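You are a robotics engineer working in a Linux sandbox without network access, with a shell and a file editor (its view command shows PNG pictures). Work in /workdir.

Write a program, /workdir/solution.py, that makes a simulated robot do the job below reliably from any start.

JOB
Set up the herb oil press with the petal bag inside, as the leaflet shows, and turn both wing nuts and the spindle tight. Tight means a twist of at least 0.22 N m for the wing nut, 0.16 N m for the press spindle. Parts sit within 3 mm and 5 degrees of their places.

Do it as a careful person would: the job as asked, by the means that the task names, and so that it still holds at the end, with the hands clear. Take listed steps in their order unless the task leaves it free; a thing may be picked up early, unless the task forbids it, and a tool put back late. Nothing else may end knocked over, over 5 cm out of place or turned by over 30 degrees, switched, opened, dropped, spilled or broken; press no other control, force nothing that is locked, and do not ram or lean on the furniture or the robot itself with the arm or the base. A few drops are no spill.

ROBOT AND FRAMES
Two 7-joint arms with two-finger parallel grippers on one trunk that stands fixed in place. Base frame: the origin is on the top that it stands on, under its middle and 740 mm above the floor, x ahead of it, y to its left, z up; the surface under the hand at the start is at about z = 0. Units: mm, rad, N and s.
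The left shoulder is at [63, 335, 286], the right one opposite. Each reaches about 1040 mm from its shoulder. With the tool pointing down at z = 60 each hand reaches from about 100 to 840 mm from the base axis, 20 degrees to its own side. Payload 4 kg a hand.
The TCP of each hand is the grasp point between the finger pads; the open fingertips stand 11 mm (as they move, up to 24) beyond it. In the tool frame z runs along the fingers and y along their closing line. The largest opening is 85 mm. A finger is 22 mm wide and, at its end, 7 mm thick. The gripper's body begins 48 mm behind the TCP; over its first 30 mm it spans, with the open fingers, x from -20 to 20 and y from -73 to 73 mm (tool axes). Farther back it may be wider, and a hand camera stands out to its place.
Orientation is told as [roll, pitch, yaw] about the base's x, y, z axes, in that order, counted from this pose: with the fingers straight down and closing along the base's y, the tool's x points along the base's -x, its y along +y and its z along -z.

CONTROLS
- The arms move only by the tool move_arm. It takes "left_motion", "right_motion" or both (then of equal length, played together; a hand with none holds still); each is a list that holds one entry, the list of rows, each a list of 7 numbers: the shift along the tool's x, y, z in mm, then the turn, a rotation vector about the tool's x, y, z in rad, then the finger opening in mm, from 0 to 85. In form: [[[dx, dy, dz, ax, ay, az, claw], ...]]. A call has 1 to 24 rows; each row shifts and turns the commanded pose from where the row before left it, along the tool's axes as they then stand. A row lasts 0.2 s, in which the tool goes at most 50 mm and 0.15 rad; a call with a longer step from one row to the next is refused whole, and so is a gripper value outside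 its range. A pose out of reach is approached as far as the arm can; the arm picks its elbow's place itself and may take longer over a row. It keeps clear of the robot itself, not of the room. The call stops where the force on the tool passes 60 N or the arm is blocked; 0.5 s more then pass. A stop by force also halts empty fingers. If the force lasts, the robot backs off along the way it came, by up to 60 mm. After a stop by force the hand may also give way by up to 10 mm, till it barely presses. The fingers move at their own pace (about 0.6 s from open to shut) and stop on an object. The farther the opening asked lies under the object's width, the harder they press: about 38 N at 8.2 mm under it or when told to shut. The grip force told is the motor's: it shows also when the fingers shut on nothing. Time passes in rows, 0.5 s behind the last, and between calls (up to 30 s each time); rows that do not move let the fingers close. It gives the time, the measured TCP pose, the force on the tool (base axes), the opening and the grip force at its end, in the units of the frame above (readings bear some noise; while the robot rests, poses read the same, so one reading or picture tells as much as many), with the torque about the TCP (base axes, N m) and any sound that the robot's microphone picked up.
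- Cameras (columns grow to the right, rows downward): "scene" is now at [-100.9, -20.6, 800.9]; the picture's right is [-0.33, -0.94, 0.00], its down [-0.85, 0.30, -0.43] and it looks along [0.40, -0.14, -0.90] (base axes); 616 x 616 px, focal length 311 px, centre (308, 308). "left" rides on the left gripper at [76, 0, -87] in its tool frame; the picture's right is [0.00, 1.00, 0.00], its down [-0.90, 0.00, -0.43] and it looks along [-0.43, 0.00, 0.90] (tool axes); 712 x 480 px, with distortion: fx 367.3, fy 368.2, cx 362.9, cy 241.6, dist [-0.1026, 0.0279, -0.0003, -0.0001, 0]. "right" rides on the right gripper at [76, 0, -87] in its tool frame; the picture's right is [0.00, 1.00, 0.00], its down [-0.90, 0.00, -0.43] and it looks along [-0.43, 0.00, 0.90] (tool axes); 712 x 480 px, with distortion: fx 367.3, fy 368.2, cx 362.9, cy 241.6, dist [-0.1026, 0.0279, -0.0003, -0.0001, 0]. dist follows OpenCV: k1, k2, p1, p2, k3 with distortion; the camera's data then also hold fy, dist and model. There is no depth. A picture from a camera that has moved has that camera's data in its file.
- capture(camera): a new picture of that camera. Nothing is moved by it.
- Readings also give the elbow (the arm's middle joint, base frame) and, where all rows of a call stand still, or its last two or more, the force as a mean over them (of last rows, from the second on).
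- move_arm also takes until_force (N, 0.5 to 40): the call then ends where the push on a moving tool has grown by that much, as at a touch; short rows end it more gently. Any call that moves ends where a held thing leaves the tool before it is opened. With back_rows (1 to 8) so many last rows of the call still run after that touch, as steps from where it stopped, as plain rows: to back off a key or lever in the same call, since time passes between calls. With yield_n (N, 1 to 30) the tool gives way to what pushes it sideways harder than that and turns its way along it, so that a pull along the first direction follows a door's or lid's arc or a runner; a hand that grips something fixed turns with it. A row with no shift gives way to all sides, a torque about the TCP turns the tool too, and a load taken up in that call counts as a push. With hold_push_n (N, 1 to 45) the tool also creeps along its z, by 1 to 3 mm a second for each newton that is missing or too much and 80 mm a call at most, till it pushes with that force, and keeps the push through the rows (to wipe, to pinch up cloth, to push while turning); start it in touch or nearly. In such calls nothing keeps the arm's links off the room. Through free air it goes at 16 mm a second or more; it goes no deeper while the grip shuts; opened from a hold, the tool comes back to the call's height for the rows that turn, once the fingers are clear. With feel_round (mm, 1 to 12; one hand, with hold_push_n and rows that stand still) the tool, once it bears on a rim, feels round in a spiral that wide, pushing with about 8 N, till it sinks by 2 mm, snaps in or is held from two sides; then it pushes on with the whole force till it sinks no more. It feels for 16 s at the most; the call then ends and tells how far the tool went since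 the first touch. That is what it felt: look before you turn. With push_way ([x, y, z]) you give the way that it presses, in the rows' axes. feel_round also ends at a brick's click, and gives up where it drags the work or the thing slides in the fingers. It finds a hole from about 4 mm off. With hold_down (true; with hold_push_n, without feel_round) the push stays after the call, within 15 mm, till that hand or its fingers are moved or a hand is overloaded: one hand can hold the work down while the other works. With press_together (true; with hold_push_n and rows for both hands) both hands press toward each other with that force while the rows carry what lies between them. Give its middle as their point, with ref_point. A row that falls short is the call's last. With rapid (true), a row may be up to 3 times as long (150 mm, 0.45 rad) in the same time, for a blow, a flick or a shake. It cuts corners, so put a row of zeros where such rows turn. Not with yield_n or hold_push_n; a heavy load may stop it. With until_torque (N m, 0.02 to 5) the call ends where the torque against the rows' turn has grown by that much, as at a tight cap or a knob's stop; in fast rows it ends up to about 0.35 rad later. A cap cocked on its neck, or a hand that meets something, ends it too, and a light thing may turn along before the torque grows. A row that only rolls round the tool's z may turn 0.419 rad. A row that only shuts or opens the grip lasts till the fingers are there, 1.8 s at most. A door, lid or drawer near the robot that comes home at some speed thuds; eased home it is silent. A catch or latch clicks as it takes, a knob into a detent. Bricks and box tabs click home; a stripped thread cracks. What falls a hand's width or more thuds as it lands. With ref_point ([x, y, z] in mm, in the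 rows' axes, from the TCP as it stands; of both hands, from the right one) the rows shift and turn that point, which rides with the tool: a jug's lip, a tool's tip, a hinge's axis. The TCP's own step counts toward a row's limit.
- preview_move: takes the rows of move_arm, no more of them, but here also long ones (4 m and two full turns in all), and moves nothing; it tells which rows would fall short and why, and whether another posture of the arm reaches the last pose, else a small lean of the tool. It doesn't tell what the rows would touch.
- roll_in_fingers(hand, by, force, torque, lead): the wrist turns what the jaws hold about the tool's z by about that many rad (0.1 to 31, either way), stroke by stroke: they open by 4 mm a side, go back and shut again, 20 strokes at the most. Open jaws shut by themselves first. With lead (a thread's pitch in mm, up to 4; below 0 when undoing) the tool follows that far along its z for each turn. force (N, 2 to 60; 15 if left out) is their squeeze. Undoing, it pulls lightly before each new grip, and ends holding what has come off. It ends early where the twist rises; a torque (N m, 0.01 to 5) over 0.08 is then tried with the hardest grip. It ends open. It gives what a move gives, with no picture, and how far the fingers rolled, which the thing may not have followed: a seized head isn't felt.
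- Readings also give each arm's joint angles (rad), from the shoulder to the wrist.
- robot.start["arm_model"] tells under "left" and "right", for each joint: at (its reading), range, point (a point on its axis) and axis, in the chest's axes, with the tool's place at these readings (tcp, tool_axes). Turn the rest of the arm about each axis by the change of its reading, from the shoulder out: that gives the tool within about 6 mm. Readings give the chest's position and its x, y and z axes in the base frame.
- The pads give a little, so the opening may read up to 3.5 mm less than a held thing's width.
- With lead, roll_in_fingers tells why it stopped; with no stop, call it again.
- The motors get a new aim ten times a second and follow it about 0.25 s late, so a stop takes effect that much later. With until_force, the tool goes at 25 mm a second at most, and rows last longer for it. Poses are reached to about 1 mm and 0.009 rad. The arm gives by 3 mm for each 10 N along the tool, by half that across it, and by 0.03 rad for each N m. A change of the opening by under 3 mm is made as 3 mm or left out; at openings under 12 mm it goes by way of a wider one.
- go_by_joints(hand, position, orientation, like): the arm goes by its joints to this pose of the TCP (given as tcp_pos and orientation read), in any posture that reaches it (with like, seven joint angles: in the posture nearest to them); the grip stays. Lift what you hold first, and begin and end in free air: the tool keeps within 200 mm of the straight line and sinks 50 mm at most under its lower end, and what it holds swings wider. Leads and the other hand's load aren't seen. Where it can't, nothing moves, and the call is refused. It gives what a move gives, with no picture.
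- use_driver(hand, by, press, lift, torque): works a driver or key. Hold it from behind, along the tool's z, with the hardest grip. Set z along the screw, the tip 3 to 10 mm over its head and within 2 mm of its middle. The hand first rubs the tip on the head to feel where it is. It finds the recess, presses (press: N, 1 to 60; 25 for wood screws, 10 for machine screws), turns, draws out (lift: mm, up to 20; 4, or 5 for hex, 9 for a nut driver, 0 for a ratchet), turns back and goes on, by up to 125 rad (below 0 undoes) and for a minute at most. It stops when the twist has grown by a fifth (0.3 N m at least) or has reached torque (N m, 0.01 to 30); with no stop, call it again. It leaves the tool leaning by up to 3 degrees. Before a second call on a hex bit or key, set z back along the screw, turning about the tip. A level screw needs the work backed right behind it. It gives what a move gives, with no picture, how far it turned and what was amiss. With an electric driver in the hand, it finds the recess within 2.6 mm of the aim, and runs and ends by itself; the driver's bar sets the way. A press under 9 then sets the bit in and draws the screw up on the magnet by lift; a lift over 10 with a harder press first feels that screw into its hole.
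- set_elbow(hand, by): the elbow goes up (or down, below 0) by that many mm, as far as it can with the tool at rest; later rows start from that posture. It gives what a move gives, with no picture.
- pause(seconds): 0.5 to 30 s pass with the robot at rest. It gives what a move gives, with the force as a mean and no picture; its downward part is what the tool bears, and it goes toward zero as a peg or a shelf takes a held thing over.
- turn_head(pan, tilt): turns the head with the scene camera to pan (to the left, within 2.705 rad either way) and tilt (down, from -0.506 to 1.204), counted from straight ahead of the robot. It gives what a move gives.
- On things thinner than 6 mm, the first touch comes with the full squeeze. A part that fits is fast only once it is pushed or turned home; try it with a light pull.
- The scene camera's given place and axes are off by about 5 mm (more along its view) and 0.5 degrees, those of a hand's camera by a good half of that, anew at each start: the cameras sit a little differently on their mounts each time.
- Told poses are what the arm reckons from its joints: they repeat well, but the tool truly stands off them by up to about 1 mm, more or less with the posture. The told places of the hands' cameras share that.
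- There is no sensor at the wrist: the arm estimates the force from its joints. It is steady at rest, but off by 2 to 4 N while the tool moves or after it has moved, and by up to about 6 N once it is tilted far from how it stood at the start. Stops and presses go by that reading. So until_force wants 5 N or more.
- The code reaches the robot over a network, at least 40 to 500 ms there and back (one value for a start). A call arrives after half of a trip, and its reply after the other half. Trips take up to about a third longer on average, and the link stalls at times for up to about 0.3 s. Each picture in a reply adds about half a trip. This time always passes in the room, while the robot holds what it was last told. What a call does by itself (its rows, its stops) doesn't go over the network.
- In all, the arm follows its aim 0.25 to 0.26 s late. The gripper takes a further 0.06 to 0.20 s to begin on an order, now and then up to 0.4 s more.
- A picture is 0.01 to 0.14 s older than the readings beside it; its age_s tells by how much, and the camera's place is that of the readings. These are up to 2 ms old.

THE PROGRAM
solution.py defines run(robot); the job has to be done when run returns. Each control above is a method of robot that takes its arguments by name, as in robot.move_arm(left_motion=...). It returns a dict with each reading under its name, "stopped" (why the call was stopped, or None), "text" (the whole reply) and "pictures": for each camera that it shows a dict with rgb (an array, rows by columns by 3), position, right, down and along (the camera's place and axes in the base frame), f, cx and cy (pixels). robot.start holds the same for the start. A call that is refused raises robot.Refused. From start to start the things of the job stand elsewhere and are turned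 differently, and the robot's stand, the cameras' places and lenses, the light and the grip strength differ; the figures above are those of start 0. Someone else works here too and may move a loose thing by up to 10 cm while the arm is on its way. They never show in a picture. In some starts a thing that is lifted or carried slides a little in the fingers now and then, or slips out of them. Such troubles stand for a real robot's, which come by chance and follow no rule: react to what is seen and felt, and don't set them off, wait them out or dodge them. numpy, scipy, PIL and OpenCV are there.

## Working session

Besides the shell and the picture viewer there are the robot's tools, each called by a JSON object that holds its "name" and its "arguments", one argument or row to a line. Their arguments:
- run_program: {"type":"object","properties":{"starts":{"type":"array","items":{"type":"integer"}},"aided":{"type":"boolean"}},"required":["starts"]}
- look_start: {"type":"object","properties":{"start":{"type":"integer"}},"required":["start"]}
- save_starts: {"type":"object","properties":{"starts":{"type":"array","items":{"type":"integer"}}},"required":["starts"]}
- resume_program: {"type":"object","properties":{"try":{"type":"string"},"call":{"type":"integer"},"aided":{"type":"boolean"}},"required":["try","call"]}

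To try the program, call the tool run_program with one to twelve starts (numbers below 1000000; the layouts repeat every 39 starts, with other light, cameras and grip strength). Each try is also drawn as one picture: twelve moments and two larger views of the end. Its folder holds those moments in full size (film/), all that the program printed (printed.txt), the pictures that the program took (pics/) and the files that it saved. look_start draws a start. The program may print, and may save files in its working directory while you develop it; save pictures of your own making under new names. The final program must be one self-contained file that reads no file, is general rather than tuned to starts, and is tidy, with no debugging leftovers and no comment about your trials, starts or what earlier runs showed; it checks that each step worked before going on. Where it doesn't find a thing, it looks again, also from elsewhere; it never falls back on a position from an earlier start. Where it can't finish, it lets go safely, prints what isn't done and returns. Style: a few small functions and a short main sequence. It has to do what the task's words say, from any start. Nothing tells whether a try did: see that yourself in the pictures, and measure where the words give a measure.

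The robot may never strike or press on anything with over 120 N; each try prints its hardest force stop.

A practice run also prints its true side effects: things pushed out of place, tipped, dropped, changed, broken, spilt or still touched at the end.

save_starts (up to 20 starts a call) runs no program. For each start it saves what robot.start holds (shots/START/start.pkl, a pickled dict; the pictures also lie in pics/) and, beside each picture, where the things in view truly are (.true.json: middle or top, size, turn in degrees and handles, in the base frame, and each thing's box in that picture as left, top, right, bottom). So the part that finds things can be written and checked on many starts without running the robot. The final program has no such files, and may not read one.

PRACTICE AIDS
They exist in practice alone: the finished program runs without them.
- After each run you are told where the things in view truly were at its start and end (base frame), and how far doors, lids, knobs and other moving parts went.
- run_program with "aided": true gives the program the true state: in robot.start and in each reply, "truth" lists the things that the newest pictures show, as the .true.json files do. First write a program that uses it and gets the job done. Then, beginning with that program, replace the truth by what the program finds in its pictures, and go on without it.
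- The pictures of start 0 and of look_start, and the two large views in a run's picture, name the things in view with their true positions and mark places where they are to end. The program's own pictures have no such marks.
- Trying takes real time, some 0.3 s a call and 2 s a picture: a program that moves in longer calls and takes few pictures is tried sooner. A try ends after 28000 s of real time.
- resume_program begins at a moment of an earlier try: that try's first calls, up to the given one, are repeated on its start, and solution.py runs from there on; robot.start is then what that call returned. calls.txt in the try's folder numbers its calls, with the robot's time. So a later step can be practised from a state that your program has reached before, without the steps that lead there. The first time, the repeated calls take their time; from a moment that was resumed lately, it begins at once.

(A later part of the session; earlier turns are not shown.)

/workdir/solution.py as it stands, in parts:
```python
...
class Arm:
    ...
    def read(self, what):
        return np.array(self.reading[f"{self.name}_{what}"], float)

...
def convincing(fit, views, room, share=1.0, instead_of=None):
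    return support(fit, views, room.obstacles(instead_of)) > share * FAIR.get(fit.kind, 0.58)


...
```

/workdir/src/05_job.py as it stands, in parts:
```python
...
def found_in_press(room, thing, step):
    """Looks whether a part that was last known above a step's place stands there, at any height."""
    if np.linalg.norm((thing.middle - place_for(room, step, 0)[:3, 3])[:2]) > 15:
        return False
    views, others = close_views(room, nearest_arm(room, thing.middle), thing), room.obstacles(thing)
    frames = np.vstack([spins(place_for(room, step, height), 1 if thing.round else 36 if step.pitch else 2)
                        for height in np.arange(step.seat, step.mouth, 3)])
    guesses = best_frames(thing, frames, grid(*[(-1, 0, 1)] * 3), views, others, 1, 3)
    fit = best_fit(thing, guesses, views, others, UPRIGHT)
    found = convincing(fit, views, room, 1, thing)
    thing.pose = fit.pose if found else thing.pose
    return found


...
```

```bash
cd /workdir && cat src/03_vision.py
```

```text
# ---------------------------------------------------------------- pictures

EDGE_BINS = 8
IN_PLACE = np.zeros((1, 3))
CHANCE = 0.35      # about this share of a misplaced model's edges meets an edge all the same
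WOOD = (0.21, 0.32)
PALETTE = {        # the logarithms of red / green, green / blue and brightness against the table's, and their spreads
    "wood": ((0, 0, -0.05), (0.05, 0.07, 0.25)),
    "board": ((-0.27, -0.25, -0.08), (0.05, 0.06, 0.22)),
    "white": ((-0.2, -0.3, 0.54), (0.05, 0.06, 0.2)),
    "dark": ((-0.22, -0.27, -0.9), (0.05, 0.06, 0.3)),
    "brown": ((0.01, -0.15, -0.85), (0.06, 0.07, 0.3)),
    "green": ((-0.49, -0.14, -0.35), (0.07, 0.06, 0.3)),
    "yellow": ((0.04, 0.45, -0.3), (0.08, 0.16, 0.4)),
}


def hand_model(tool, opening):
    """What of a hand hides things from its camera."""
    tip, y = fingertip(opening), opening / 2
    sides = [prism for side in (-1, 1) for prism in (block(26, 16, tip - 45, tip + 1.5, y=side * (y + 7)),
                                                     block(42, 70, -100, tip - 36, y=side * (y + 32)))]
    return Thing("hand", tool, [*sides, block(44, 90, -100, -46)])


class View:
    """A picture without distortion, and where it was taken from."""

    def __init__(self, picture, mount=None, hand=None):
        axes = Rotation.from_matrix(np.c_[picture["right"], picture["down"], picture["along"]]).as_matrix()
        self.told, self.mount, self.hand = pose(picture["position"], axes), pose() if mount is None else mount, hand
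        self.focal = np.array([picture["f"], picture.get("fy", picture["f"])])
        self.centre = np.array([picture["cx"], picture["cy"]]) - 0.5
        lens = np.c_[np.r_[np.diag(self.focal), [[0, 0]]], [*self.centre, 1]]
        rgb = cv2.undistort(np.float32(picture["rgb"]), lens, np.array(picture.get("dist", [0] * 5), float))
        self.smooth, self.size = cv2.GaussianBlur(rgb, (0, 0), 0.8), np.array(rgb.shape[1::-1])

    @property
    def pose(self):
        return self.told @ self.mount

    @property
    def eye(self):
        return self.pose[:3, 3]

    def project(self, points):
        local = (points - self.eye) @ self.pose[:3, :3]
        return local[..., :2] / np.maximum(local[..., 2:], 1) * self.focal + self.centre

    def slopes(self, points):
        """How the pixels of points change as the points move: 2 x 3 numbers for each."""
        return np.stack([self.project(points + half) - self.project(points - half) for half in np.eye(3) / 2], -1)

    def shows(self, points, things=()):
        """Which points are in the picture and not behind the hand or one of the things."""
        pixels = self.project(points)
        shown = ((pixels > 4) & (pixels < self.size - 5)).all(-1)
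        for thing in [*things, *filter(None, [self.hand])]:
            shown[shown] = ~thing.hides(points[shown], self.eye)
        return shown

    def uncovered(self, room):
        """Which pixels look onto the table past the hand and the known things."""
        columns, rows = (np.arange(1.5, size, 4) for size in self.size)
        sights = (grid(columns, rows) - self.centre) / self.focal
        rays = np.c_[sights, np.ones(len(sights))] @ self.pose[:3, :3].T
        points = self.eye + rays * self.eye[2] / np.maximum(-rays[:, 2:], 0.2)
        shown = (self.shows(points, room.obstacles()) & (room.to_walls(points) > 5)).reshape(len(columns), -1)
        return cv2.resize(cv2.erode(np.float32(shown.T), np.ones((3, 3))), tuple(self.size))

    def sample(self, image, pixels):
        flat = np.float32(pixels).reshape(-1, pixels.shape[-2], 2)
        values = cv2.remap(image, flat, None, cv2.INTER_LINEAR, borderMode=cv2.BORDER_REPLICATE)
        return values.reshape(pixels.shape[:-1] + image.shape[2:])

    @cached_property
    def colours(self):
        """Each pixel's place in the palette, which is counted from the table's colour in this picture."""
        tones = np.log(self.smooth + 12) @ np.float32([(1, 0, 1 / 3), (-1, 1, 1 / 3), (0, -1, 1 / 3)])
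        table = grid(np.arange(0, 620, 12), np.arange(-600, 600, 12), [0])
        samples, wood = self.sample(tones, self.project(table[self.shows(table), None]))[:, 0], np.array([*WOOD, 5])
        for reach in (0.17, 0.1):
            near = np.linalg.norm(samples[:, :2] - wood[:2], axis=1) < reach
            wood = np.median(samples[near], 0) if near.sum() > 10 else wood
        return np.argmin([(((tones - np.float32(wood + tone)) / np.float32(spread)) ** 2).sum(-1)
                          for tone, spread in PALETTE.values()], 0).astype(np.uint8)

    def coloured(self, colour):
        return np.float32(self.colours == list(PALETTE).index(colour))

    @cached_property
    def edginess(self):
        """For each direction across an edge, how sure it is (0 to 255) that a pixel lies on such an edge."""
        dx, dy = (cv2.Scharr(self.smooth, -1, *order) / 32 for order in ((1, 0), (0, 1)))
        xx, yy, xy = (dx * dx).mean(2), (dy * dy).mean(2), (dx * dy).mean(2)
        strength = np.sqrt(xx + yy) / (cv2.blur(self.smooth.mean(2), (5, 5)) + 40)
        strength = np.maximum(strength - 0.6 * cv2.blur(strength, (7, 7)), 0)
        sure = strength ** 2 / (strength ** 2 + 0.016 ** 2)
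        across = np.arctan2(2 * xy, xx - yy)
        return np.uint8([255 * sure * np.exp(2.5 * (np.cos(across - 2 * np.pi * i / EDGE_BINS) - 1)) + 0.5
                         for i in range(EDGE_BINS)])


def seen_edges(thing, frames, view, others=()):
    """For each frame: the middles of the thing's edge pieces, their normals in the picture, and their weights.

    A weight is the piece's visible length in pixels; a crease between two visible faces counts for less.
    """
    eyes, lines, creased = moved(inverse(frames), [view.eye]), [], []
    for prism in thing.prisms:
        lines.append(prism.edges(eyes[:, 0]))
        creased.append(prism.distance(lines[-1].mean(2) + unit(lines[-1].mean(2) - eyes)) < -0.01)
    lines = np.concatenate(lines, 1)
    middles, ends = lines.mean(2), [view.project(moved(frames, lines[:, :, end])) for end in (0, 1)]
    points = moved(frames, middles)
    shown = ~np.any([prism.hides(middles, eyes) for prism in thing.prisms], 0)
    shown[shown] = view.shows(points[shown], others)
    along = ends[1] - ends[0]
    weights = np.linalg.norm(along, axis=-1) * shown * np.where(np.hstack(creased), 0.2, 1)
    return points, unit(along[..., ::-1] * (1, -1)), weights


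def edge_bins(normals):
    return np.round(np.arctan2(normals[..., 1], normals[..., 0]) * EDGE_BINS / np.pi).astype(int) % EDGE_BINS


def edge_support(thing, frames, shifts, views, others, slack):
    """For each frame and shift, how long the model's edges are that meet an edge within `slack` mm; and all in view."""
    found, length = np.zeros((len(frames), len(shifts))), np.full((len(frames), 1), 1e-6)
    middle = moved(frames, [thing.centre]).mean((0, 1))
    for view in views:
        points, normals, weights = seen_edges(thing, frames, view, others)
        if not weights.any():
            continue
        keep = np.argsort(-weights, axis=1)[:, :(weights > 0).sum(1).max()]
        pixels, bins, weights = (values[np.arange(len(frames))[:, None], keep] for values in
                                 (np.clip(view.project(points), 0, view.size - 1), edge_bins(normals), weights))
        slopes = view.slopes(middle)
        steps, scale = np.round(shifts @ slopes.T).astype(int), np.linalg.norm(slopes, 2)
        reach, pad = int(np.clip(round(slack * scale), 1, 6)), np.abs(steps).max() + 1
        low, high = pixels.min((0, 1)).astype(int), pixels.max((0, 1)).astype(int) + 2 * pad + 1
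        window = np.pad(view.edginess[:, max(low[1] - pad, 0):high[1] - pad, max(low[0] - pad, 0):high[0] - pad],
                        [(0, 0), *((max(pad - low[i], 0), pad + 1) for i in (1, 0))])
        square = np.ones((2 * reach + 1,) * 2, np.uint8)
        window = np.array([cv2.blur(cv2.dilate(layer, square) / np.float32(255), (3, 3)) for layer in window])
        columns, rows = np.moveaxis(np.round(pixels).astype(int) - low + pad, -1, 0)
        index = (bins * window.shape[1] + rows) * window.shape[2] + columns
        values = window.ravel()[index[:, None] + (steps @ (1, window.shape[2]))[:, None]]
        found += (values @ np.float32(weights)[..., None])[..., 0] / scale
        length += weights.sum(1, keepdims=True) / scale
    return found, length


def edge_offsets(view, pixels, normals, reach):
    """How far along their normals from pixels the picture's nearest clear edge lies, and how clear it is."""
    offsets = np.arange(-reach - 1.5, reach + 1.6, 0.5)
    colours = view.sample(view.smooth, pixels[:, None] + offsets[:, None] * normals[:, None])
    contrast = np.linalg.norm(colours[:, 2:] - colours[:, :-2], axis=-1)
    before, here, after, offsets = contrast[:, :-2], contrast[:, 1:-1], contrast[:, 2:], offsets[2:-2]
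    sure = here / (here + 0.05 * (colours.mean((1, 2))[:, None] + 40))
    merit = np.where((here >= before) & (here > after), sure ** 3 * np.exp(-1.5 * (offsets / reach) ** 2), 0)
    best = np.arange(len(pixels)), merit.argmax(1)
    between = 0.25 * (after - before)[best] / np.maximum((2 * here - before - after)[best], 1e-6)
    return offsets[best[1]] + np.clip(between, -0.25, 0.25), sure[best] ** 3 * (merit[best] > 0)


FREE, UPRIGHT, FLAT = np.eye(6), np.eye(6)[[0, 1, 2, 5]], np.eye(6)[[0, 1, 5]]


def refine(thing, frame, views, others=(), freedom=FREE):
    """Moves a frame till the model's edges lie on the pictures'; `freedom` has the twists that it may make."""
    for slack in (4.5, 3.3, 2.5, 1.8, 1.3, 1, 0.8):
        middle, found = moved(frame, [thing.centre])[0], []
        for view in views:
            points, normals, lengths = (values[0] for values in seen_edges(thing, frame[None], view, others))
            points, normals, lengths = points[lengths > 0], normals[lengths > 0], lengths[lengths > 0]
            if len(points):
                reach = np.clip(slack * np.linalg.norm(view.slopes(middle), 2), 1.5, 10)
                pulls = (normals[:, None] @ view.slopes(points))[:, 0]
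                offsets, sure = edge_offsets(view, view.project(points), normals, reach)
                found.append((np.c_[pulls, np.cross(points - middle, pulls) / 20] @ freedom.T, offsets,
                              sure * lengths, np.full(len(points), reach)))
        if not found:
            break
        (rows, offsets, weights, reaches), step = map(np.concatenate, zip(*found)), np.zeros(len(freedom))
        for strictness in (1, 2, 3):
            weighted = rows.T * (weights / (1 + (strictness * (offsets - rows @ step) / reaches) ** 2) ** 2)
            step = np.linalg.solve(weighted @ rows + 0.3 * np.eye(len(freedom)), weighted @ offsets)
        twist = step @ freedom
        frame = pose(middle + twist[:3], twist[3:] / 20) @ pose(-middle) @ frame
    return frame


def grid(*axes):
    return np.stack(np.meshgrid(*axes, indexing="ij"), -1).reshape(-1, len(axes))


def evidence(found, length):
    return found - CHANCE * length


def best_frames(thing, frames, shifts, views, others, slack, count):
    """The frames that fit the pictures best, each at its best shift, as (evidence, frame)."""
    merits = evidence(*edge_support(thing, frames, shifts, views, others, slack))
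    return [(merits[i].max(), pose(shifts[merits[i].argmax()]) @ frames[i]) for i in np.argsort(-merits.max(1))[:count]]


def support(thing, views, others=()):
    """The share of the thing's visible edges that the pictures show where the model has them."""
    found, length = edge_support(thing, thing.pose[None], IN_PLACE, views, others, 0.7)
    return float(found[0, 0] / length[0, 0])


def best_fit(thing, guesses, views, others=(), freedom=FREE):
    """The thing at that one of the rated guesses which fits best once refined."""
    fits = np.array([refine(thing, frame, views, others, freedom) for _, frame in guesses])
    return thing.at(best_frames(thing, fits, IN_PLACE, views, others, 0.7, 1)[0][1])


def calibrate(views, base):
    """Finds how a hand's camera truly sits on its mount, and where the base is, from views of it all round."""
    marks = np.vstack([base.corners[:4], *(base.prisms[tip].corners[-1] for tip in (-1, -4))])      # plate and posts
    shifts = grid(*[np.arange(-33, 34, 3)] * 2, [0])
    for _ in range(2):
        starts = np.array([base.pose @ pose(z * Z, yaw * Z) for z in (-8, 0, 8) for yaw in (-0.05, 0, 0.05)])
        fits = [best_fit(base, best_frames(base, starts, shifts, [view], (), 1.5, 3), [view]) for view in views]
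        seen = [(view.told, inverse(view.pose) @ fit.pose) for view, fit in zip(views, fits)
                if support(fit, [view]) > 0.72]
        if len(seen) < 3:
            return False

        def unpacked(x):
            return pose(x[:3], x[3:6] / 100), base.pose @ pose((*x[6:8], 0), x[8] / 100 * Z)

        def misses(x):
            mount, frame = unpacked(x)
            apart_by = [moved(told @ mount @ local, marks) - moved(frame, marks) for told, local in seen]
            return np.r_[np.ravel(apart_by), 0.05 * x[:3], 0.5 * x[3:6]]

        result = least_squares(misses, np.zeros(9), loss="soft_l1")
        views[0].mount[:], base.pose = unpacked(result.x)
        if len(seen) == len(views) and np.abs(result.fun[:-6]).max() < 2:
            break
    return np.abs(result.fun[:-6]).max() < 3


LEANING, LYING = [(0.33, 0)], [(1.2, 0), (1.57, 0)]
ATTITUDES = {                                           # how things come to rest: tilt, and spin about their own axis
    "dish": [(0, 0), *LEANING],
    "cylinder": [(0, 0), *LEANING, *LYING],
    "bag": [(0, 0), *LEANING, *LYING],
    "piston": [(0, 0), *LEANING, (1.6, 0), (1.95, 0)],
    "sleeve": [(0, 0), *LYING],
    "crossbar": [(0, 0), (0.15, 0), (0.3, 0), (0.35, np.pi / 2), (1.57, np.pi / 2)],
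    "nut": [(0, 0), (np.pi, 0),
            *((tilt, np.pi / 2 + roll) for tilt in (1.2, 1.57, 1.9) for roll in (-0.9, -0.3, 0.3, 0.9, 1.57))],
    "spindle": [(0, 0), (1.15, 0), (1.33, 0), (1.55, 0), (np.pi, 0)],
}


def search(kind, spot, views, others):
    """The thing of this kind that fits the pictures best with its coloured part about a spot on the table."""
    thing, guesses = Thing(kind, pose()), []
    steps = 3 * (np.arange(-8, 9) if kind == "cylinder" else np.arange(-5, 6))
    shifts = grid(steps, steps, (0, BOARD_TOP, 17)[:2 + (kind == "crossbar")])
    marked = np.vstack([prism.corners for prism in thing.prisms if prism.colour]).mean(0)
    for tilt, spin in ATTITUDES[kind]:
        count = 1 if np.sin(tilt) < 0.01 and thing.round else int(np.clip(thing.radius, 24, 72))
        turns = Rotation.from_euler("ZYZ", grid(np.arange(count) * 2 * np.pi / count, [tilt], [spin])).as_matrix()
        frames = np.array([pose((*(spot[:2] - (turn @ marked)[:2]), -(thing.corners @ turn[2]).min()), turn)
                           for turn in turns])
        guesses += best_frames(thing, frames, shifts, views, others, 1.8, 2)
    guesses = sorted(guesses, key=lambda guess: -guess[0])[:10]
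    for _ in range(int(thing.radius / 22)):
        frames = np.array([frame for _, frame in guesses])
        guesses = best_frames(thing, frames, grid(steps, steps, [0]), views, others, 1.8, 10)
    return best_fit(thing, guesses[:6], views, others)


def likely_spots(kind, views, room):
    """Places on the table where the views agree on the kind's colour, or on detail that no known thing explains."""
    model = Thing(kind, pose())
    colour = next(prism.colour for prism in model.prisms if prism.colour)
    axes = np.arange(60, room.back, 4), np.arange(room.right, room.left, 4), (18, 35, 75)
    points, sums = grid(*axes).reshape(len(axes[0]), -1, 3), 0
    for view in views:
        unknown = view.uncovered(room)
        cue = view.coloured(colour) + cv2.blur(view.edginess.max(0) / np.float32(255), (5, 5))
        sums = sums + view.sample(np.dstack([cue * unknown, unknown]), view.project(points))
    sums = sums.reshape(len(axes[0]), -1, 3, 2)
    blur = min(model.radius, 50) / 10
    rating = ndimage.gaussian_filter(sums[..., 0] / (sums[..., 1] + 1), (blur, blur, 0)).max(2)
    peaks = np.argwhere(rating == ndimage.maximum_filter(rating, 7))
    peaks = sorted(peaks, key=lambda peak: -rating[tuple(peak)])[:7]
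    return [(rating[i, j], np.array([axes[0][i], axes[1][j], 20.0])) for i, j in peaks]


def best_rectangles(top_view, size, count=1):
    """The poses of rectangles inside which a top view of the table is high, and around which it is low."""
    reach = int(np.hypot(*size) / 8) + 8
    cells, ratings = 4 * grid(*[np.arange(-reach, reach + 1)] * 2), []
    yaws = np.arange(-np.pi / 2, np.pi / 2, 0.05)
    for yaw in yaws:
        beyond = (np.abs(cells @ pose(turn=yaw * Z)[:2, :2]) - np.divide(size, 2)).max(1).reshape(2 * reach + 1, -1)
        inside, around = (beyond < 0) & (beyond > -40), (beyond > 0) & (beyond < 20)
        ratings.append(cv2.filter2D(top_view, -1, inside / inside.sum() - around / around.sum()))
    ratings, found = np.array(ratings), []
    for _ in range(count):
        turn, i, j = np.unravel_index(ratings.argmax(), ratings.shape)
        found.append(pose(TOP_VIEW[i, j], yaws[turn] * Z))
        ratings[:, np.linalg.norm(TOP_VIEW - TOP_VIEW[i, j], axis=-1) < min(size)] = -np.inf
    return found


TOP_VIEW = grid(np.arange(0, 900, 4), np.arange(-900, 900, 4), [5]).reshape(225, 450, 3)


def read_scene(view):
    """The table's edges, the press base, the boards and the leaflet, from a picture of the head's camera."""
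    wood, board, green = (view.sample(view.coloured(colour), view.project(TOP_VIEW))
                          for colour in ("wood", "board", "green"))
    patches = ndimage.label(ndimage.binary_opening(wood > 0.5, iterations=2))[0]
    table = TOP_VIEW[np.bincount(patches.ravel())[patches] * (patches > 0) > 1200]
    (_, right, _), (back, left, _) = np.percentile(table, (0.3, 99.7), axis=0)
    things = [Thing("base", raised(best_rectangles(green, (180, 120))[0], -5))]
    things += [Thing("board", raised(frame, -5)) for frame in best_rectangles(board - wood, (270, 240), 2)]
    leaflet, steps = Thing("leaflet", pose()), np.arange(-15, 16, 6)
    places = grid(np.arange(back - 85, 380, -36), np.arange(right + 200, left - 200, 36), (-0.1, 0, 0.1))
    frames = np.array([pose((x, y, 0), yaw * Z) for x, y, yaw in places])
    guesses = best_frames(leaflet, frames, grid(steps, steps, [0]), [view], (), 5, 4)
    return Room([*things, best_fit(leaflet, guesses, [view], (), FLAT)], back, right, left)


def find_walls(views, room):
    """Moves each wall to a little inside the line near it at which close pictures show the table's wood ending."""
    offsets, found = np.arange(-50, 51, 2), []
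    for way, far, along in ((X, room.back, np.outer(np.arange(room.right + 60, room.left - 60, 10), Y)),
                            *((side * Y, side * far, np.outer(np.arange(0, room.back - 60, 10), X))
                              for side, far in ((-1, room.right), (1, room.left)))):
        lines = along[:, None] + np.outer(far + offsets, way)
        colours = [view.sample(view.smooth, view.project(lines))[view.shows(lines, room.obstacles()).all(1)]
                   for view in views]
        tones = np.log(np.vstack(colours) + 12)
        steps = np.linalg.norm(tones[:, 2:] - tones[:, :-2], axis=-1)
        found.append(far - 10 + (offsets[1 + np.median(steps, 0).argmax()] if len(steps) > 8 else -15))
    room.back, room.right, room.left = found[0], -found[1], found[2]


def nearest_views(views, spot, room, count=3):
    """The views that show a spot best."""
    around = spot + 20 * np.array([X, -X, Y, -Y])
    shown = [view for view in views if view.shows(around, room.all("column", "leaflet")).all()]
    shown.sort(key=lambda view: np.linalg.norm(view.eye - spot) + 3 * np.linalg.norm((view.eye - spot)[:2]))
    return shown[:count]


def refit(thing, views, room, span, freedom=FLAT):
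    """The thing at the place within a span of its last one where it fits the pictures best."""
    others, steps = room.obstacles(thing), np.linspace(-span, span, 11)
    starts = np.array([thing.pose @ pose(turn=yaw * Z) for yaw in np.linspace(-0.4, 0.4, 5) * span / thing.radius])
    guesses = best_frames(thing, starts, grid(steps, steps, [0]), views, others, span / 8, 3)
    return best_fit(thing, guesses, views, others, freedom)


def find_fixtures(views, room):
    """Fits the boards and the leaflet closely, and finds the board that bears the spindle's holder and the pegs."""
    for thing in room.all("board", "leaflet"):
        thing.pose = refit(thing, views, room, 40 if thing.kind == "leaflet" else 15).pose
    frames = np.array([board.pose @ pose(turn=yaw * Z) for board in room.all("board") for yaw in (0, np.pi)])
    frame = best_frames(Thing("pegs", pose()), frames, IN_PLACE, views, room.obstacles(), 1.5, 1)[0][1]
    room.things += [Thing("pegs", frame), Thing("holder", frame @ HOLDER)]


PARTS = {"crossbar": 1, "dish": 1, "piston": 1, "bag": 1, "nut": 2, "cylinder": 1, "spindle": 1, "sleeve": 2}
FAIR = {"bag": 0.5, "spindle": 0.52, "sleeve": 0.66}      # the least support of a true fit, where it isn't 0.58


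def convincing(fit, views, room, share=1.0, instead_of=None):
    return support(fit, views, room.obstacles(instead_of)) > share * FAIR.get(fit.kind, 0.58)


def identify(room, views):
    """Adds to the room those of the missing parts that the pictures show."""
    for kind, count in PARTS.items():
        for _ in range(count - len(room.all(kind))):
            fits = []
            for rating, spot in likely_spots(kind, views, room):
                near = nearest_views(views, spot, room)
                thing = near and search(kind, spot, near, room.obstacles())
                if thing and convincing(thing, near, room) and distance(room.obstacles(), thing.middle[None])[0] > 0:
                    fits.append((support(thing, near, room.obstacles()) + 0.3 * rating, thing))
                    if convincing(thing, near, room, 1.22):
                        break
            room.things += [thing for _, thing in sorted(fits, key=lambda fit: fit[0])[-1:]]


def merit(thing, views, room, without):
    return best_frames(thing, thing.pose[None], IN_PLACE, views, room.obstacles(without), 0.7, 1)[0][0]


def clearly_better(fit, rival, view, others):
    """Whether a picture speaks so clearly for one fit against another that chance does not explain it."""
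    found, length = np.ravel(edge_support(fit, fit.pose[None], IN_PLACE, [view], others, 0.7))
    rival_found, rival_length = np.ravel(edge_support(rival, rival.pose[None], IN_PLACE, [view], others, 0.7))
    return (found / length > max(rival_found / rival_length + 0.03, 0.5)
            and 0.72 * evidence(found, length) > evidence(rival_found, rival_length))


def fit_closely(thing, views, room):
    """The pose at which a part fits close pictures best; quite upright, if it is nearly so."""
    others = room.obstacles(thing)
    marked = moved(thing.pose, np.vstack([prism.corners for prism in thing.prisms if prism.colour])).mean(0)
    fits = [refit(thing, views, room, 6, FREE), search(thing.kind, marked, views, others)]
    best = max(fits, key=lambda fit: merit(fit, views, room, thing))
    frame = turned_over(best) if thing.kind in REVERSIBLE and best.pose[2, 2] < 0 else best.pose
    if frame[2, 2] > 0.93:
        erect = pose(best.middle, yaw_of(frame) * Z) @ pose(-thing.centre)
        erect = thing.at(refine(thing, erect, views, others, UPRIGHT))
        if thing.kind == "spindle" or merit(erect, views, room, thing) > 0.9 * merit(best, views, room, thing):
            return erect.pose
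    return frame
```

```bash
cd /workdir && . ./env.sh && sed -i 's/    found = convincing(fit, views, room, 1, thing)\n    thing.pose/XX/' src/05_job.py && python - <<'E'
p='/workdir/src/05_job.py'
s=open(p).read()
s=s.replace("    found = convincing(fit, views, room, 1, thing)\n","    found = convincing(fit, views, room, 1.15, thing)\n")
open(p,'w').write(s)
E
awk 'length>120{print FILENAME": "FNR}' src/*.py; rm -rf src_v13; cp -r src src_v13; ./build.sh dev/hooks.py; wc -l solution.py; cat dev/hooks.py | head -120
```

```text
1959 solution.py
1959 solution.py


import sys, time, traceback, pickle, builtins; sys.path.insert(0,'/workdir/dev')
from harness import Log, print as say
from data import KIND
cv2.setNumThreads(1)
np.set_printoptions(precision=1,suppress=True,linewidth=200)
G=globals(); R=[None]; ROOM=[None]
def vs(thing,frame=None):
    tr=[t for t in R[0].truth or [] if KIND.get(t['name'])==thing.kind]; th=thing if frame is None else thing.at(frame)
    tilt=np.degrees(np.arccos(np.clip(th.pose[2,2],-1,1)))
    if not tr: return f'{th.middle} t{tilt:.0f}'
    t=min(tr,key=lambda t:np.linalg.norm(th.middle-t['centre']))
    return f"{th.middle.round()} err{th.middle-t['centre']} t{tilt:.0f}/{t['tilt']:.0f}"
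def hook(name,after=None,before=None):
    f=G[name]
    def g(*a,**k):
        t=time.process_time(); b=before(*a,**k) if before else None
        r=f(*a,**k)
        try:
            m=after(r,b,*a,**k) if after else ''
            if m is not None: say(f'{name} #{R[0].n} {m} [{time.process_time()-t:.0f}s]')
        except Exception: say(traceback.format_exc())
        return r
    G[name]=g
def ready(room,b,*a):
    ROOM[0]=room
    return ' '.join(f'{t.kind[:3]}{t.middle.round().astype(int)}' for t in room.loose(*PARTS))+' mounts '+str([np.r_[a.mount[:3,3],np.degrees(rotation(a.mount))] for a in room.arms])
hook('get_ready',ready)
hook('next_move',lambda m,b,*a: f"{m.load.thing.kind} {m.purpose} {m.cost:.0f} {m.load.arm.name} w{m.load.hold.width}/{m.load.opening} tilt {np.degrees(lean(m.load.origin@m.load.grasp)):.0f}>{np.degrees(lean(m.place@m.load.grasp)):.0f} to {m.place[:3,3].round()}" if m.load else 'none')
hook('plan_push',lambda r,b,room,th: f'{th.kind} {r[0]:.0f} {r[1] and (r[1].name,r[2][:3,3],np.degrees(lean(r[2])).round(),r[3])}')
hook('found_in_press',lambda r,b,room,th,step: f'{r} {vs(th)}' if r or R[0].n>b else None,lambda *a: R[0].n)
hook('inspect',lambda v,b,room,arm,th: f'{th.kind} {vs(th)} moved {np.linalg.norm(b-th.middle):.1f} sup {support(th,v,room.obstacles(th)):.2f}',lambda room,arm,th: th.middle)
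hook('pick',lambda r,b,room,load,v: f'op {load.arm.load.opening} {vs(load.thing,load.arm.tool@inverse(load.arm.load.grasp))}')
hook('check_grasp',lambda r,b,room,arm,v: f'{vs(arm.load.thing)} sup {support(arm.load.thing,[v],room.obstacles(arm.load.thing)):.2f}'+(f' SLID {(inverse(b)@arm.load.grasp)[:3,3]} {np.degrees(rotation(inverse(b)@arm.load.grasp))}' if b is not arm.load.grasp else ''),lambda room,arm,v: arm.load.grasp)
hook('sight_base',lambda r,b,room,v: f'{vs(room.base)} by {room.base.middle-b} sup {support(room.base,[v],room.obstacles(room.base)):.2f}',lambda room,v: room.base.middle)
hook('lower',lambda r,b,room,arm,place,mouth: f'calls {R[0].n-b} off {(arm.tool@inverse(arm.load.grasp))[:3,3]-place[:3,3]} F{arm.read("force")} {vs(arm.load.thing,arm.tool@inverse(arm.load.grasp))}',lambda *a: R[0].n)
hook('confirm',lambda r,b,room,arm,th,step,h: f'{vs(th)} local {(inverse(place_for(room,step,h))@th.pose)[:3,3]}')
hook('turn_nut',lambda r,b,*a: f'calls {R[0].n-b}',lambda *a: R[0].n)
hook('put_aside',lambda r,b,*a: '')
hook('twist_rises',lambda r,b,arm: f'{r} calls {R[0].n-b} T {arm.read("torque")[2]:.2f}',lambda arm: R[0].n)
hook('turn_spindle',lambda r,b,arm,p: f'calls {R[0].n-b}',lambda *a: R[0].n)
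hook('look_again',lambda r,b,room,*a: ' '.join(f'{t.kind[:3]}{t.middle.round().astype(int)}' for t in room.loose(*PARTS)))
hook('find_base',lambda r,b,room: vs(room.base))
def dump(room,step):
    pickle.dump(dict(n=R[0].n,step=STEPS.index(step),things=[(t.kind,t.pose,t in room.fitted) for t in room.things],walls=(room.back,room.right,room.left),mounts=[a.mount for a in room.arms],openings=[a.opening for a in room.arms],start={k:v for k,v in R[0].start.items() if k!='pictures'}),open(f'state_{R[0].n:04d}.pkl','wb'))
hook('advance',lambda *a: None,dump)
hook('carry_out',lambda r,b,room,step: f"==== {step.kind} done t={R[0].last['time_s']} real={time.time()-R[0].t0:.0f}")
_init=Trouble.__init__
def _told(self,*a):
    _init(self,*a); say(f'TROUBLE #{R[0].n}: {a[0]} @',' < '.join(f.name for f in traceback.extract_stack()[-2:-12:-1] if f.name not in ('g','run','<module>'))[:90])
Trouble.__init__=_told
_run=run
def run(robot):
    R[0]=Log(robot)
    try: _run(R[0])
    except Exception: say(traceback.format_exc()); builtins.print('CRASH',traceback.format_exc()[-300:])
```

```bash
cd /workdir && cat src/04_plan.py
```

```text
# ---------------------------------------------------------------- the room, and ways through it

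@dataclass
class Room:
    """What is known of the table: its things, its walls, which parts are in the press, and which grasps were tried."""
    things: list
    back: float
    right: float
    left: float
    arms: list = field(default_factory=list)
    fitted: list = field(default_factory=list)
    tried: Counter = field(default_factory=Counter)

    @property
    def base(self):
        return self.all("base")[0]

    def all(self, *kinds):
        return [thing for thing in self.things if thing.kind in kinds]

    def loose(self, *kinds):
        return [thing for thing in self.all(*kinds) if thing not in self.fitted]

    def obstacles(self, *without):
        return [thing for thing in self.things if thing.kind != "board" and thing not in without]

    def relocate(self, thing, frame):
        """Gives a thing another pose; the base takes the fitted parts along."""
        for part in self.fitted if thing is self.base else ():
            part.pose = frame @ inverse(thing.pose) @ part.pose
        thing.pose = frame

    def ground(self, points, margin=0.0):
        """The height of the table or board under points, with the boards grown by a margin."""
        height = np.zeros(np.shape(points)[:-1])
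        for board in self.all("board"):
            local = (points - board.pose[:3, 3]) @ board.pose[:3, :3]
            height[(np.abs(local[..., :2]) < board.corners.max(0)[:2] + margin).all(-1)] = BOARD_TOP
        return height

    def to_walls(self, points):
        x, y = points[..., 0], points[..., 1]
        return np.minimum(self.back - x, np.minimum(y - self.right, self.left - y))

    def gaps(self, arm, tools, spheres, without=None):
        """For each tool pose, the gap of the spheres and the forearm to the things, and to the ground."""
        elbow, wrist = arm.links(arm.joints(tools))
        forearm = np.stack([wrist + share * (elbow - wrist) for share in (0.15, 0.35, 0.6, 1)], -2)
        points = np.concatenate([moved(tools, spheres[:, :3]), forearm], -2)
        radii = np.r_[spheres[:, 3], 48, 48, 48, 72]
        things = self.obstacles(without) + [other.idle for other in self.arms if other is not arm]
        gap = (np.minimum(distance(things, points, 100.0), self.to_walls(points)) - radii).min(-1)
        return np.minimum(gap, 25), (points[..., 2] - radii - self.ground(points, 3)).min(-1)

    def way(self, arm, goal):
        """Poses from the arm's tool to a goal: directly, or by the first detour upward that is clear."""
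        spheres, carried = hand_spheres(arm.opening), arm.load and arm.load.thing
        if carried:
            spheres = np.r_[spheres, np.pad(moved(inverse(arm.load.grasp), carried.skin()), ((0, 0), (0, 1)))]
        ends, narrow_ways = np.array([arm.tool, goal]), []
        at_ends = np.min(self.gaps(arm, ends, spheres, carried), 0) - 1.5
        for start, end in arm.detours(ends):
            first = arm.joints(start)
            first[5] += 2 * np.pi * np.round((arm.present_joints()[5] - first[5]) / (2 * np.pi))
            up = [] if np.allclose(start, ends[0]) else [*line(ends[0], start), start]
            down = [] if np.allclose(end, goal) else [end, *line(end, goal)]
            tools = up + arm.swing(first, arm.joints(end)) + down
            fine = np.array([step for a, b in zip([arm.tool] + tools, tools) for step in line(a, b, 9, 0.05)])
            from_ends = np.linalg.norm(fine[:, None, :3, 3] - ends[:, :3, 3], axis=-1)
            gaps = np.minimum(*self.gaps(arm, fine, spheres, carried))
            narrow = gaps[gaps < np.minimum(20, (at_ends + 0.15 * from_ends).min(1))]
            if not narrow.size:
                return tools
            if narrow.min() >= min(0, 2 * at_ends[0]):
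                narrow_ways.append((np.exp(-narrow / 4).sum() + len(tools) / 50, tools))
        if not narrow_ways:
            raise Trouble(f"the {arm.name} arm has no clear way")
        return min(narrow_ways, key=lambda way: way[0])[1]

    def travel(self, arm, goal):
        """Follows the way to a goal.  The elbow wanders as the hand turns, so near a wall it is often set right."""
        tools = self.way(arm, goal)
        while tools:
            slack = self.to_walls(arm.links(arm.joints(np.array(tools)))[0]).min() - 125
            arm.raise_elbow(np.clip(slack / 2, 35, 70))
            count = int(max(slack / 12, 6))
            count += 2 * (len(tools) <= count + 2)
            arm.follow(tools[:count])
            tools = tools[count:]

    def clear_above(self, arm):
        """A pose well above the things that an arm can go to from where it is."""
        above = raised(arm.tool, max(1, 330 - arm.tool[2, 3]))
        return above if arm.reaches(above) or not arm.reaches(arm.tool) else arm.home

    def go(self, arm, goal):
        """Takes an arm to a pose, once the other one is home.  A free arm that is twisted is first set straight."""
        for other in self.arms:
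            if not other.load and abs(other.read("joint angles")[2]) > 0.9:
                self.travel(other, self.clear_above(other))
                other.take_posture(other.home)
            if other is not arm and apart(other.tool, other.home) > 30:
                self.travel(other, other.home)
        self.travel(arm, goal)


APPROACH, HOVER = 45, 30


def nearest_arm(room, point):
    return min(room.arms, key=lambda arm: np.linalg.norm(point - arm.shoulder))


def crowding(gap):
    """The cost of a narrow gap."""
    return np.where(gap < 1.5, np.inf, 8 * np.clip(1 - gap / 10, 0, 1) ** 2)


BULK = np.array([sphere for sphere in hand_spheres(40) if sphere[3] > 15])


def effort(room, arm, tools, joints, without):
    """The cost of turning the arm from these joints to tool poses; infinite out of reach or without room."""
    reached = arm.joints(tools)
    costs = np.abs(reached - joints) @ (1, 0.3, 0.3, 0.3, 0.3, 0.4) + 3 * lean(tools) ** 2
    costs += np.maximum(-arm.side * tools[:, 1, 3] - 60, 0) / 40
    outward = arm.side * (arm.links(reached)[0] - arm.shoulder)[:, 1]
    costs += np.maximum(outward - max(room.to_walls(arm.shoulder) - 200, 0), 0) / 20
    costs[~arm.reaches(tools) | ~arm.reaches(backed(tools, APPROACH)) | (tools[:, 2, 2] > -0.3)] = np.inf
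    near = np.isfinite(costs)
    if near.any():
        gaps = room.gaps(arm, np.array([tools[near], backed(tools[near], APPROACH)]), BULK, without)
        costs[near] += crowding(np.min(gaps, (0, 1)) / 2) / 2
    return costs


def backed(tools, by):
    return tools @ pose(-by * Z)


def viewpoint(room, arm, thing, earlier):
    """A tool pose whose camera sees a thing from near by, and from another side than the earlier views."""
    tilts = [np.zeros(3), *np.pad(polygon(0.35, 6), ((0, 0), (0, 1)))]
    tools = np.array([pose(thing.middle, tilt) @ pose(turn=yaw * Z) @ DOWN @ pose(-(CAMERA + far * SIGHT))
                      for tilt, yaw, far in product(tilts, np.arange(16) * np.pi / 8, (150, 190, 240, 300))])
    eyes = moved(tools, [CAMERA])[:, 0]
    costs = 0.6 * effort(room, arm, tools, arm.present_joints(), None)
    costs += np.abs(np.linalg.norm(eyes - thing.middle, axis=1) - 110 - 1.8 * thing.radius) / 50
    for view in earlier:
        angles = np.arccos(np.clip(unit(eyes - thing.middle) @ unit(view.eye - thing.middle), -1, 1))
        costs += 8 * np.clip(1 - angles / 0.8, 0, 1)
    order = [i for i in np.argsort(costs)[:200] if np.isfinite(costs[i])]
    gaps = np.minimum(*room.gaps(arm, tools[order], hand_spheres(WIDE_OPEN))) if order else []
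    points = moved(thing.pose, thing.skin()[::5])
    rated = [(costs[i] + 6 * np.any([other.hides(points, eyes[i]) for other in room.obstacles(thing)], 0).mean(), i)
             for i in [i for i, gap in zip(order, gaps) if gap > 20][:40]]
    if not rated:
        raise Trouble(f"the {arm.name} hand cannot get a look at the {thing.kind}")
    return tools[min(rated)[1]]


# ---------------------------------------------------------------- grasps

@dataclass
class Hold:
    """Where the pads may take a part: how wide it is there, and between which heights on the axis of `frame`."""
    width: float
    low: float
    high: float
    steepest: float           # the largest angle of the tool to the axis with which the part is fitted; below 0: none
    bearings: tuple = ()      # the closing line's angles about the axis; any angle if there are none
    skew: float = 0.0         # how far the closing line may stray from them
    squeeze: float = 10.0     # how far under the width the fingers are told to go
    aside: float = 0.0        # how far from the axis the pads meet, along the closing line
    frame: np.ndarray = field(default_factory=pose)


ALONG, ACROSS = (0, np.pi), (np.pi / 2, -np.pi / 2)


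def endwise(length, radius, squeeze=10):
    """Holds of a lying part by its two ends; they only serve to shift it."""
    return [Hold(length, -radius, radius, -1, ACROSS, squeeze=squeeze, frame=pose(length / 2 * Z, turn * X))
            for turn in ACROSS]


HOLDS = {
    "dish": [Hold(4.5, 9, 26, 0.3, aside=42.8)],
    "cylinder": [Hold(58, 30, 64, 0.55)],
    "bag": [Hold(45, 21, 33, 0.3, squeeze=5), *endwise(35, 15, 5)],
    "piston": [Hold(20, 24, 46, 0.55)],
    "sleeve": [Hold(18, 15, 50, 0.55), *endwise(50, 7)],
    "crossbar": [*(Hold(30, 1, 14, 0.3, ACROSS, frame=pose(along * X)) for along in (0, -30, 30)),
                 *(Hold(32, 1, 14, -1, ACROSS, squeeze=12, frame=pose(7 * Z, cant * X) @ pose(-7 * Z))
                   for cant in (-0.25, 0.25)),
                 *(replace(hold, low=4) for hold in endwise(14, 15))],
    "nut": [Hold(18, 2, 12, 0.55, ACROSS), Hold(41.5, 11.5, 19.5, -1, ALONG, skew=0.4), *endwise(18, 4)],
    "spindle": [Hold(45, 64, 82, 0), Hold(12, 30, 54, -1),
                *(replace(hold, low=11, frame=raised(hold.frame, 64)) for hold in endwise(19, 21))],
}
REVERSIBLE = ("cylinder", "bag", "sleeve", "crossbar")


@dataclass
class Load:
    """A planned or present grasp.  The thing is picked up at `origin`; `grasp` is the tool's pose in its frame."""
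    arm: Arm
    thing: Thing
    hold: Hold
    origin: np.ndarray
    grasp: np.ndarray
    opening: float


def turned_over(thing):
    return thing.pose @ pose(thing.corners[:, 2].max() * Z, np.pi * X)


def level_bearing(frame):
    """The angle about a leaning frame's z axis of the direction across it that is level."""
    return np.arctan2(frame[2, 0], -frame[2, 1]) if lean(frame) > 0.1 else 0.0


def bearings_for(frame, hold):
    """The closing line's angles about a hold's axis, and by how much each strays from the hold's own."""
    level = level_bearing(frame)
    if not hold.bearings:
        lying = np.add.outer(ALONG, (0, -0.3, 0.3)).ravel()
        return [(level + angle, 0) for angle in (lying if lean(frame) > 0.9 else np.arange(16) * np.pi / 8)]
    to_level = np.clip(np.arctan(np.tan(level - hold.bearings[0])), -hold.skew, hold.skew) * (lean(frame) > 0.9)
    return [(angle + stray, stray) for angle in hold.bearings for stray in {to_level / 3, to_level}]


def hovering(room, thing, frame):
    """By how much a resting thing seems to be above the ground; its height in the pictures is off by about that."""
    skin = moved(frame, thing.skin())
    return np.clip((skin[:, 2] - room.ground(skin, -1)).min(), -2.5, 2.5)


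def grasps(room, thing, origin, hold, steepest):
    """Tool poses at a hold, none deeper than the ground allows, with costs that grow as the pads cover less."""
    frame, tip, length = origin @ hold.frame, fingertip(hold.width), hold.high - hold.low
    pitches = [pitch for pitch in np.radians(np.arange(-180, 180, 7.5)) if abs(pitch) < steepest]
    local = np.array([pose((0, hold.aside, height), pitch * Y) @ DOWN @ pose((depth - tip) * Z) for pitch in pitches
                      for height in np.arange(hold.low - 8 * abs(np.sin(pitch)) - 1, hold.high + 3, 3)
                      for depth in (0, 5, 10)[:1 + 2 * int(abs(pitch) > 0.2)]])
    bearings, strays = np.transpose(bearings_for(frame, hold))
    tools = frame @ np.array([pose(turn=(bearing - np.pi / 2) * Z) for bearing in bearings])[:, None] @ local
    tips = moved(tools, grid((-11, 11), np.outer((-1, 1), hold.width / 2 + np.array([0, 7])).ravel(), [tip]))
    sunk = np.maximum(room.ground(tips, 3) + hovering(room, thing, origin) + 0.3 - tips[..., 2], 0).max(-1)
    tools[..., :3, 3] -= tools[..., :3, 2] * (sunk / np.maximum(-tools[..., 2, 2], 0.2))[..., None]
    contacts = moved(inverse(tools) @ frame, np.linspace(hold.low, hold.high, 12)[:, None] * Z) - tip * Z

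    def covered(inset):
        """The length of the hold that each pad covers; at an askew hold one side lies deeper than the other."""
        depths = np.maximum(hold.width / 2 * np.abs(np.sin(strays)) + inset * (hold.skew > 0), 0)
        offsets = depths[:, None, None, None] * local[:, None, 0, :3]
        return [length * ((np.abs(side[..., 0]) < 10.5) & (np.abs(side[..., 2] + 17) < 16.5)).mean(-1)
                for side in (contacts + offsets, contacts - offsets)]

    costs = (4 * (1 - np.minimum(np.mean(covered(1), 0), 28) / min(length, 28)) + np.abs(contacts[..., 0].mean(-1)) / 20
             + np.maximum(-contacts[..., 2].max(-1) - 3, 0) / 5 + 0.3 * (sunk > 0) + 3 * np.abs(tools[..., 2, 1]))
    if hold.skew:      # wing tips creep out of pads that meet them askew, or only just
        costs += 14 * np.maximum(np.abs(strays)[:, None] - 0.1, 0) + 10 * (np.min(covered(-1), 0) < 3.5)
    good = (np.min(covered(-1.5), 0) > 2.5) & (np.max(covered(-1.5), 0) >= 6)
    return tools[good], costs[good]


def attitude_for(thing, frame, purpose):
    """How a thing from a frame is put down: on its foot, unless it does not stand and is only shifted."""
    if purpose != "shift" or frame[2, 2] > 0.6:
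        return np.eye(3)
    tilt = {"spindle": 1.25, "crossbar": 0.9}.get(thing.kind, np.pi / 2)      # so tilted, the crossbar tips over flat
    tilt = max(tilt, np.arccos(max(frame[2, 2], -1)) - 1.05)
    bearing = level_bearing(frame) if frame[2, 2] > -0.9 else ACROSS[0]      # a nut on its wings is held across its hub
    return (pose(turn=-tilt * X) @ pose(turn=-bearing * Z))[:3, :3]


def reachable_grasps(room, arm, thing, hold, origin, purpose):
    """Grasps that serve a purpose ("fit", "stand" or "shift") as (cost, load), the best first."""
    steepest = {"fit": hold.steepest + 0.01, "stand": 1.2 * hold.frame[2, 2], "shift": np.pi}[purpose]
    if steepest < 0.005:
        return []
    tools, costs = grasps(room, thing, origin, hold, steepest)
    up = origin[:3, :3] @ attitude_for(thing, origin, purpose)[2]
    steep = np.arccos(np.clip(-tools[:, :3, 2] @ up, -1, 1))
    costs = (costs + effort(room, arm, tools, arm.present_joints(), thing)
             + steep + 2 * steep ** 2 + 3 * np.abs(tools[:, :3, 1] @ up))
    costs += np.abs(hold.frame[0, 3]) / 20 + 2 * (1 - hold.frame[2, 2]) + 2 * room.tried[arm, hold.width, purpose]
    costs += 8 * hold.skew * (purpose == "shift")
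    usable = np.isfinite(costs) & arm.reaches(raised(tools, APPROACH))
    order = [i for i in np.argsort(costs) if usable[i]][:1200]
    return [(costs[i], Load(arm, thing, hold, origin, inverse(origin) @ tools[i], 0)) for i in order]


def clearance_costs(room, loads, gap):
    """The cost of bringing the fingers, opened by a gap more than is needed, to grasps of one kind."""
    arm, thing, spheres = loads[0].arm, loads[0].thing, hand_spheres(min(WIDE_OPEN, loads[0].hold.width + gap))
    tools = np.array([load.origin @ load.grasp for load in loads])
    sweep = np.array([backed(tools, by) for by in (0, 8, 18, 30, APPROACH)])
    clear, above = room.gaps(arm, sweep, spheres, thing)
    own = (thing.distance(moved(sweep, spheres[:, :3]), 50.0) - spheres[:, 3]).min((0, 2))
    grounded = above.min(0) < hovering(room, thing, loads[0].origin) - 0.3
    costs = crowding(clear.min(0)) + crowding(2.5 * own) + crowding(above[-1])
    return costs + np.where(grounded, np.inf, (16 - gap) / 8)


def pick_options(room, thing, purpose):
    """The clear grasps of a thing as (cost, load), the best first."""
    either_end = thing.kind in REVERSIBLE and lean(thing.pose) > 0.6 and purpose != "shift"
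    frames = [thing.pose, turned_over(thing)] if either_end else spins(thing.pose, 1 + (thing.pose[2, 2] < -0.9))
    options = []
    for arm, hold, frame in product(room.arms, HOLDS[thing.kind], frames):
        waiting, clear = reachable_grasps(room, arm, thing, hold, frame, purpose), []
        for first in range(0, len(waiting), 100):
            batch = waiting[first:first + 100]
            if len(clear) > 60 or batch[0][0] > 5 + min([cost for cost, _ in options + clear], default=np.inf):
                break
            extras = np.array([clearance_costs(room, [load for _, load in batch], gap) for gap in (16, 8)])
            clear += [(cost + extra.min(), replace(load, opening=min(WIDE_OPEN, hold.width + (16, 8)[extra.argmin()])))
                      for (cost, load), extra in zip(batch, extras.T) if np.isfinite(extra.min())]
        options += clear
    return sorted(options, key=lambda option: option[0])


def best_place(room, load, places, costs, rise):
    """Of poses for a held thing, the one that the arm lowers it to best from `rise` above, as (cost, pose)."""
    arm, tools = load.arm, places @ load.grasp
    costs = costs + effort(room, arm, tools, arm.joints(load.origin @ load.grasp), load.thing)
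    if load.thing.kind == "spindle" and load.hold.steepest == 0:      # the wrist has to roll on to start the thread
        costs = costs + 4 * np.maximum(arm.joints(tools)[:, 5] - 0.8, 0)
    free = np.isfinite(costs) & arm.reaches(raised(tools, rise))
    order = [i for i in np.argsort(costs) if free[i]][:30]
    if not order:
        return np.inf, None
    down = np.array([raised(tools[order], by) for by in np.linspace(0, rise, 5)])
    away = np.array([backed(tools[order], by) for by in (0, 15, APPROACH)])
    clear, above = np.min([np.min(room.gaps(arm, sweep, hand_spheres(load.hold.width + gap), load.thing), 1)
                           for sweep, gap in ((down, 0), (away, 10))], 0)
    total = costs[order] + crowding(clear) + np.where(above > -2, 0, np.inf)
    return total.min(), places[order[total.argmin()]]


def best_plan(room, thing, purpose, places, costs, rise):
    """The cheapest way to take a thing to one of some poses, as (cost, load, pose); of like grasps, two are tried."""
    best, tried = (np.inf, None, None), Counter()
    for cost, load in pick_options(room, thing, purpose):
        side, _, down, height = load.grasp[2]
        sort = load.arm.name, load.hold.width, round(down, 2), round(side, 1), round(height / 2)
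        tried[sort] += 1
        if cost > best[0] or len(tried) > 60:
            break
        if tried[sort] <= 2:
            more, place = best_place(room, load, places, costs, rise)
            best = min(best, (cost + more, load, place), key=lambda plan: plan[0])
    return best


PUSH = 55


def ways_out(room, thing):
    """The level directions in which a part can be pushed without meeting anything, each with a cost."""
    skin, ways = moved(thing.pose, thing.skin()), np.pad(polygon(1, 16), ((0, 0), (0, 1)))
    paths = skin + np.linspace(0, PUSH, 8)[:, None, None, None] * ways[:, None]
    gaps = np.minimum(distance(room.obstacles(thing), paths, 50.0), room.to_walls(paths) / 2).min(-1)
    free = (gaps.min(0) > np.minimum(gaps[0] - 1, 3)) & (room.ground(paths) < paths[..., 2] + 4).all((0, 2))
    return zip(ways[free], (50 - gaps[-1, free]) / 4)


def plan_push(room, thing):
    """How shut fingers push a part toward open ground, as (cost, arm, tool behind the part, direction)."""
    skin, spheres, best = moved(thing.pose, thing.skin()), hand_spheres(0), (np.inf, None, None, None)
    for (way, cost), arm in product(ways_out(room, thing), room.arms):
        behind = thing.middle + way * (((skin - thing.middle) @ way).min() - 17)
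        tools = np.array([frame @ pose(turn=tilt * Y) @ DOWN @ pose(-fingertip(0) * Z) for tilt in (0, -0.35, 0.35)
                          for frame in spins(pose((*behind[:2], 0), np.arctan2(way[1], way[0]) * Z), 8)])
        tools[:, 2, 3] += max(skin[:, 2].min(), room.ground(behind[None], 15)[0]) + 4 + 11 * np.sin(lean(tools))
        down = np.array([raised(tools, by) for by in (0, 10, 25, APPROACH)])
        along = np.array([pose(by * way) @ tools for by in np.linspace(0, PUSH, 5)])
        own = (thing.distance(moved(down, spheres[:, :3]), 50.0) - spheres[:, 3]).min((0, 2))
        clear, above = np.min(room.gaps(arm, np.concatenate([down, along]), spheres, thing), 1)
        costs = cost + crowding(clear) + crowding(2 * own) + crowding(4 * above)
        costs += effort(room, arm, tools, arm.present_joints(), thing)
        costs[~arm.reaches(along[-1])] = np.inf
        best = min(best, (costs.min(), arm, tools[costs.argmin()], way), key=lambda plan: plan[0])
    return best


def spins(frame, count=24):
    return np.array([frame @ pose(turn=angle * Z) for angle in np.arange(count) * 2 * np.pi / count])


def handiness(room, thing, places):
    """The cost of taking a thing from these poses with the tool halfway between its axis and the vertical."""
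    down = -unit(places[:, :3, 2] + Z)
    tools, costs = np.tile(pose(), (len(places), 1, 1)), []
    for arm, way in product(room.arms, (1, -1)):
        side = way * unit(np.cross(down, places[:, :3, 2] + 1e-3 * X))
        tools[:, :3] = np.stack([np.cross(side, down), side, down, moved(places, [thing.centre])[:, 0] - 10 * down], -1)
        costs.append(effort(room, arm, tools, arm.joints(arm.home), thing))
    return np.min(costs, 0)


def free_places(room, thing, attitude):
    """Poses of a thing in an attitude, at any heading, on level ground with room about it; and their costs."""
    spots = grid(np.arange(150, room.back - 150, 30), np.arange(room.right + 160, room.left - 160, 30), [0])
    spots[:, 2] = room.ground(spots, thing.radius + 8)
    space = distance(room.obstacles(thing), spots + 8 * Z, 150.0) - thing.radius
    costs = (np.linalg.norm(spots - thing.middle, axis=1) + np.linalg.norm(spots - room.base.middle, axis=1)) / 400
    costs += np.clip(3.5 - room.to_walls(spots) / 70, 0, 2)
    costs += 3 * np.clip(1 - space / 70, 0, 1) + handiness(room, thing, np.array([pose(spot) for spot in spots]))
    costs[(space < 20) | (spots[:, 2] != room.ground(spots, -thing.radius - 8))] = np.inf
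    resting, chosen = pose(turn=attitude) @ pose(-thing.centre), []
    for i in np.argsort(costs):
        if len(chosen) < 10 and all(np.linalg.norm(spots[i] - spots[j]) > 50 for j in chosen):
            chosen.append(i)
    lowest = moved(resting, thing.corners)[:, 2].min()
    places = np.vstack([spins(pose(spots[i] - lowest * Z)) @ resting for i in chosen])
    return places, np.repeat(costs[chosen], 24) + handiness(room, thing, places)
```

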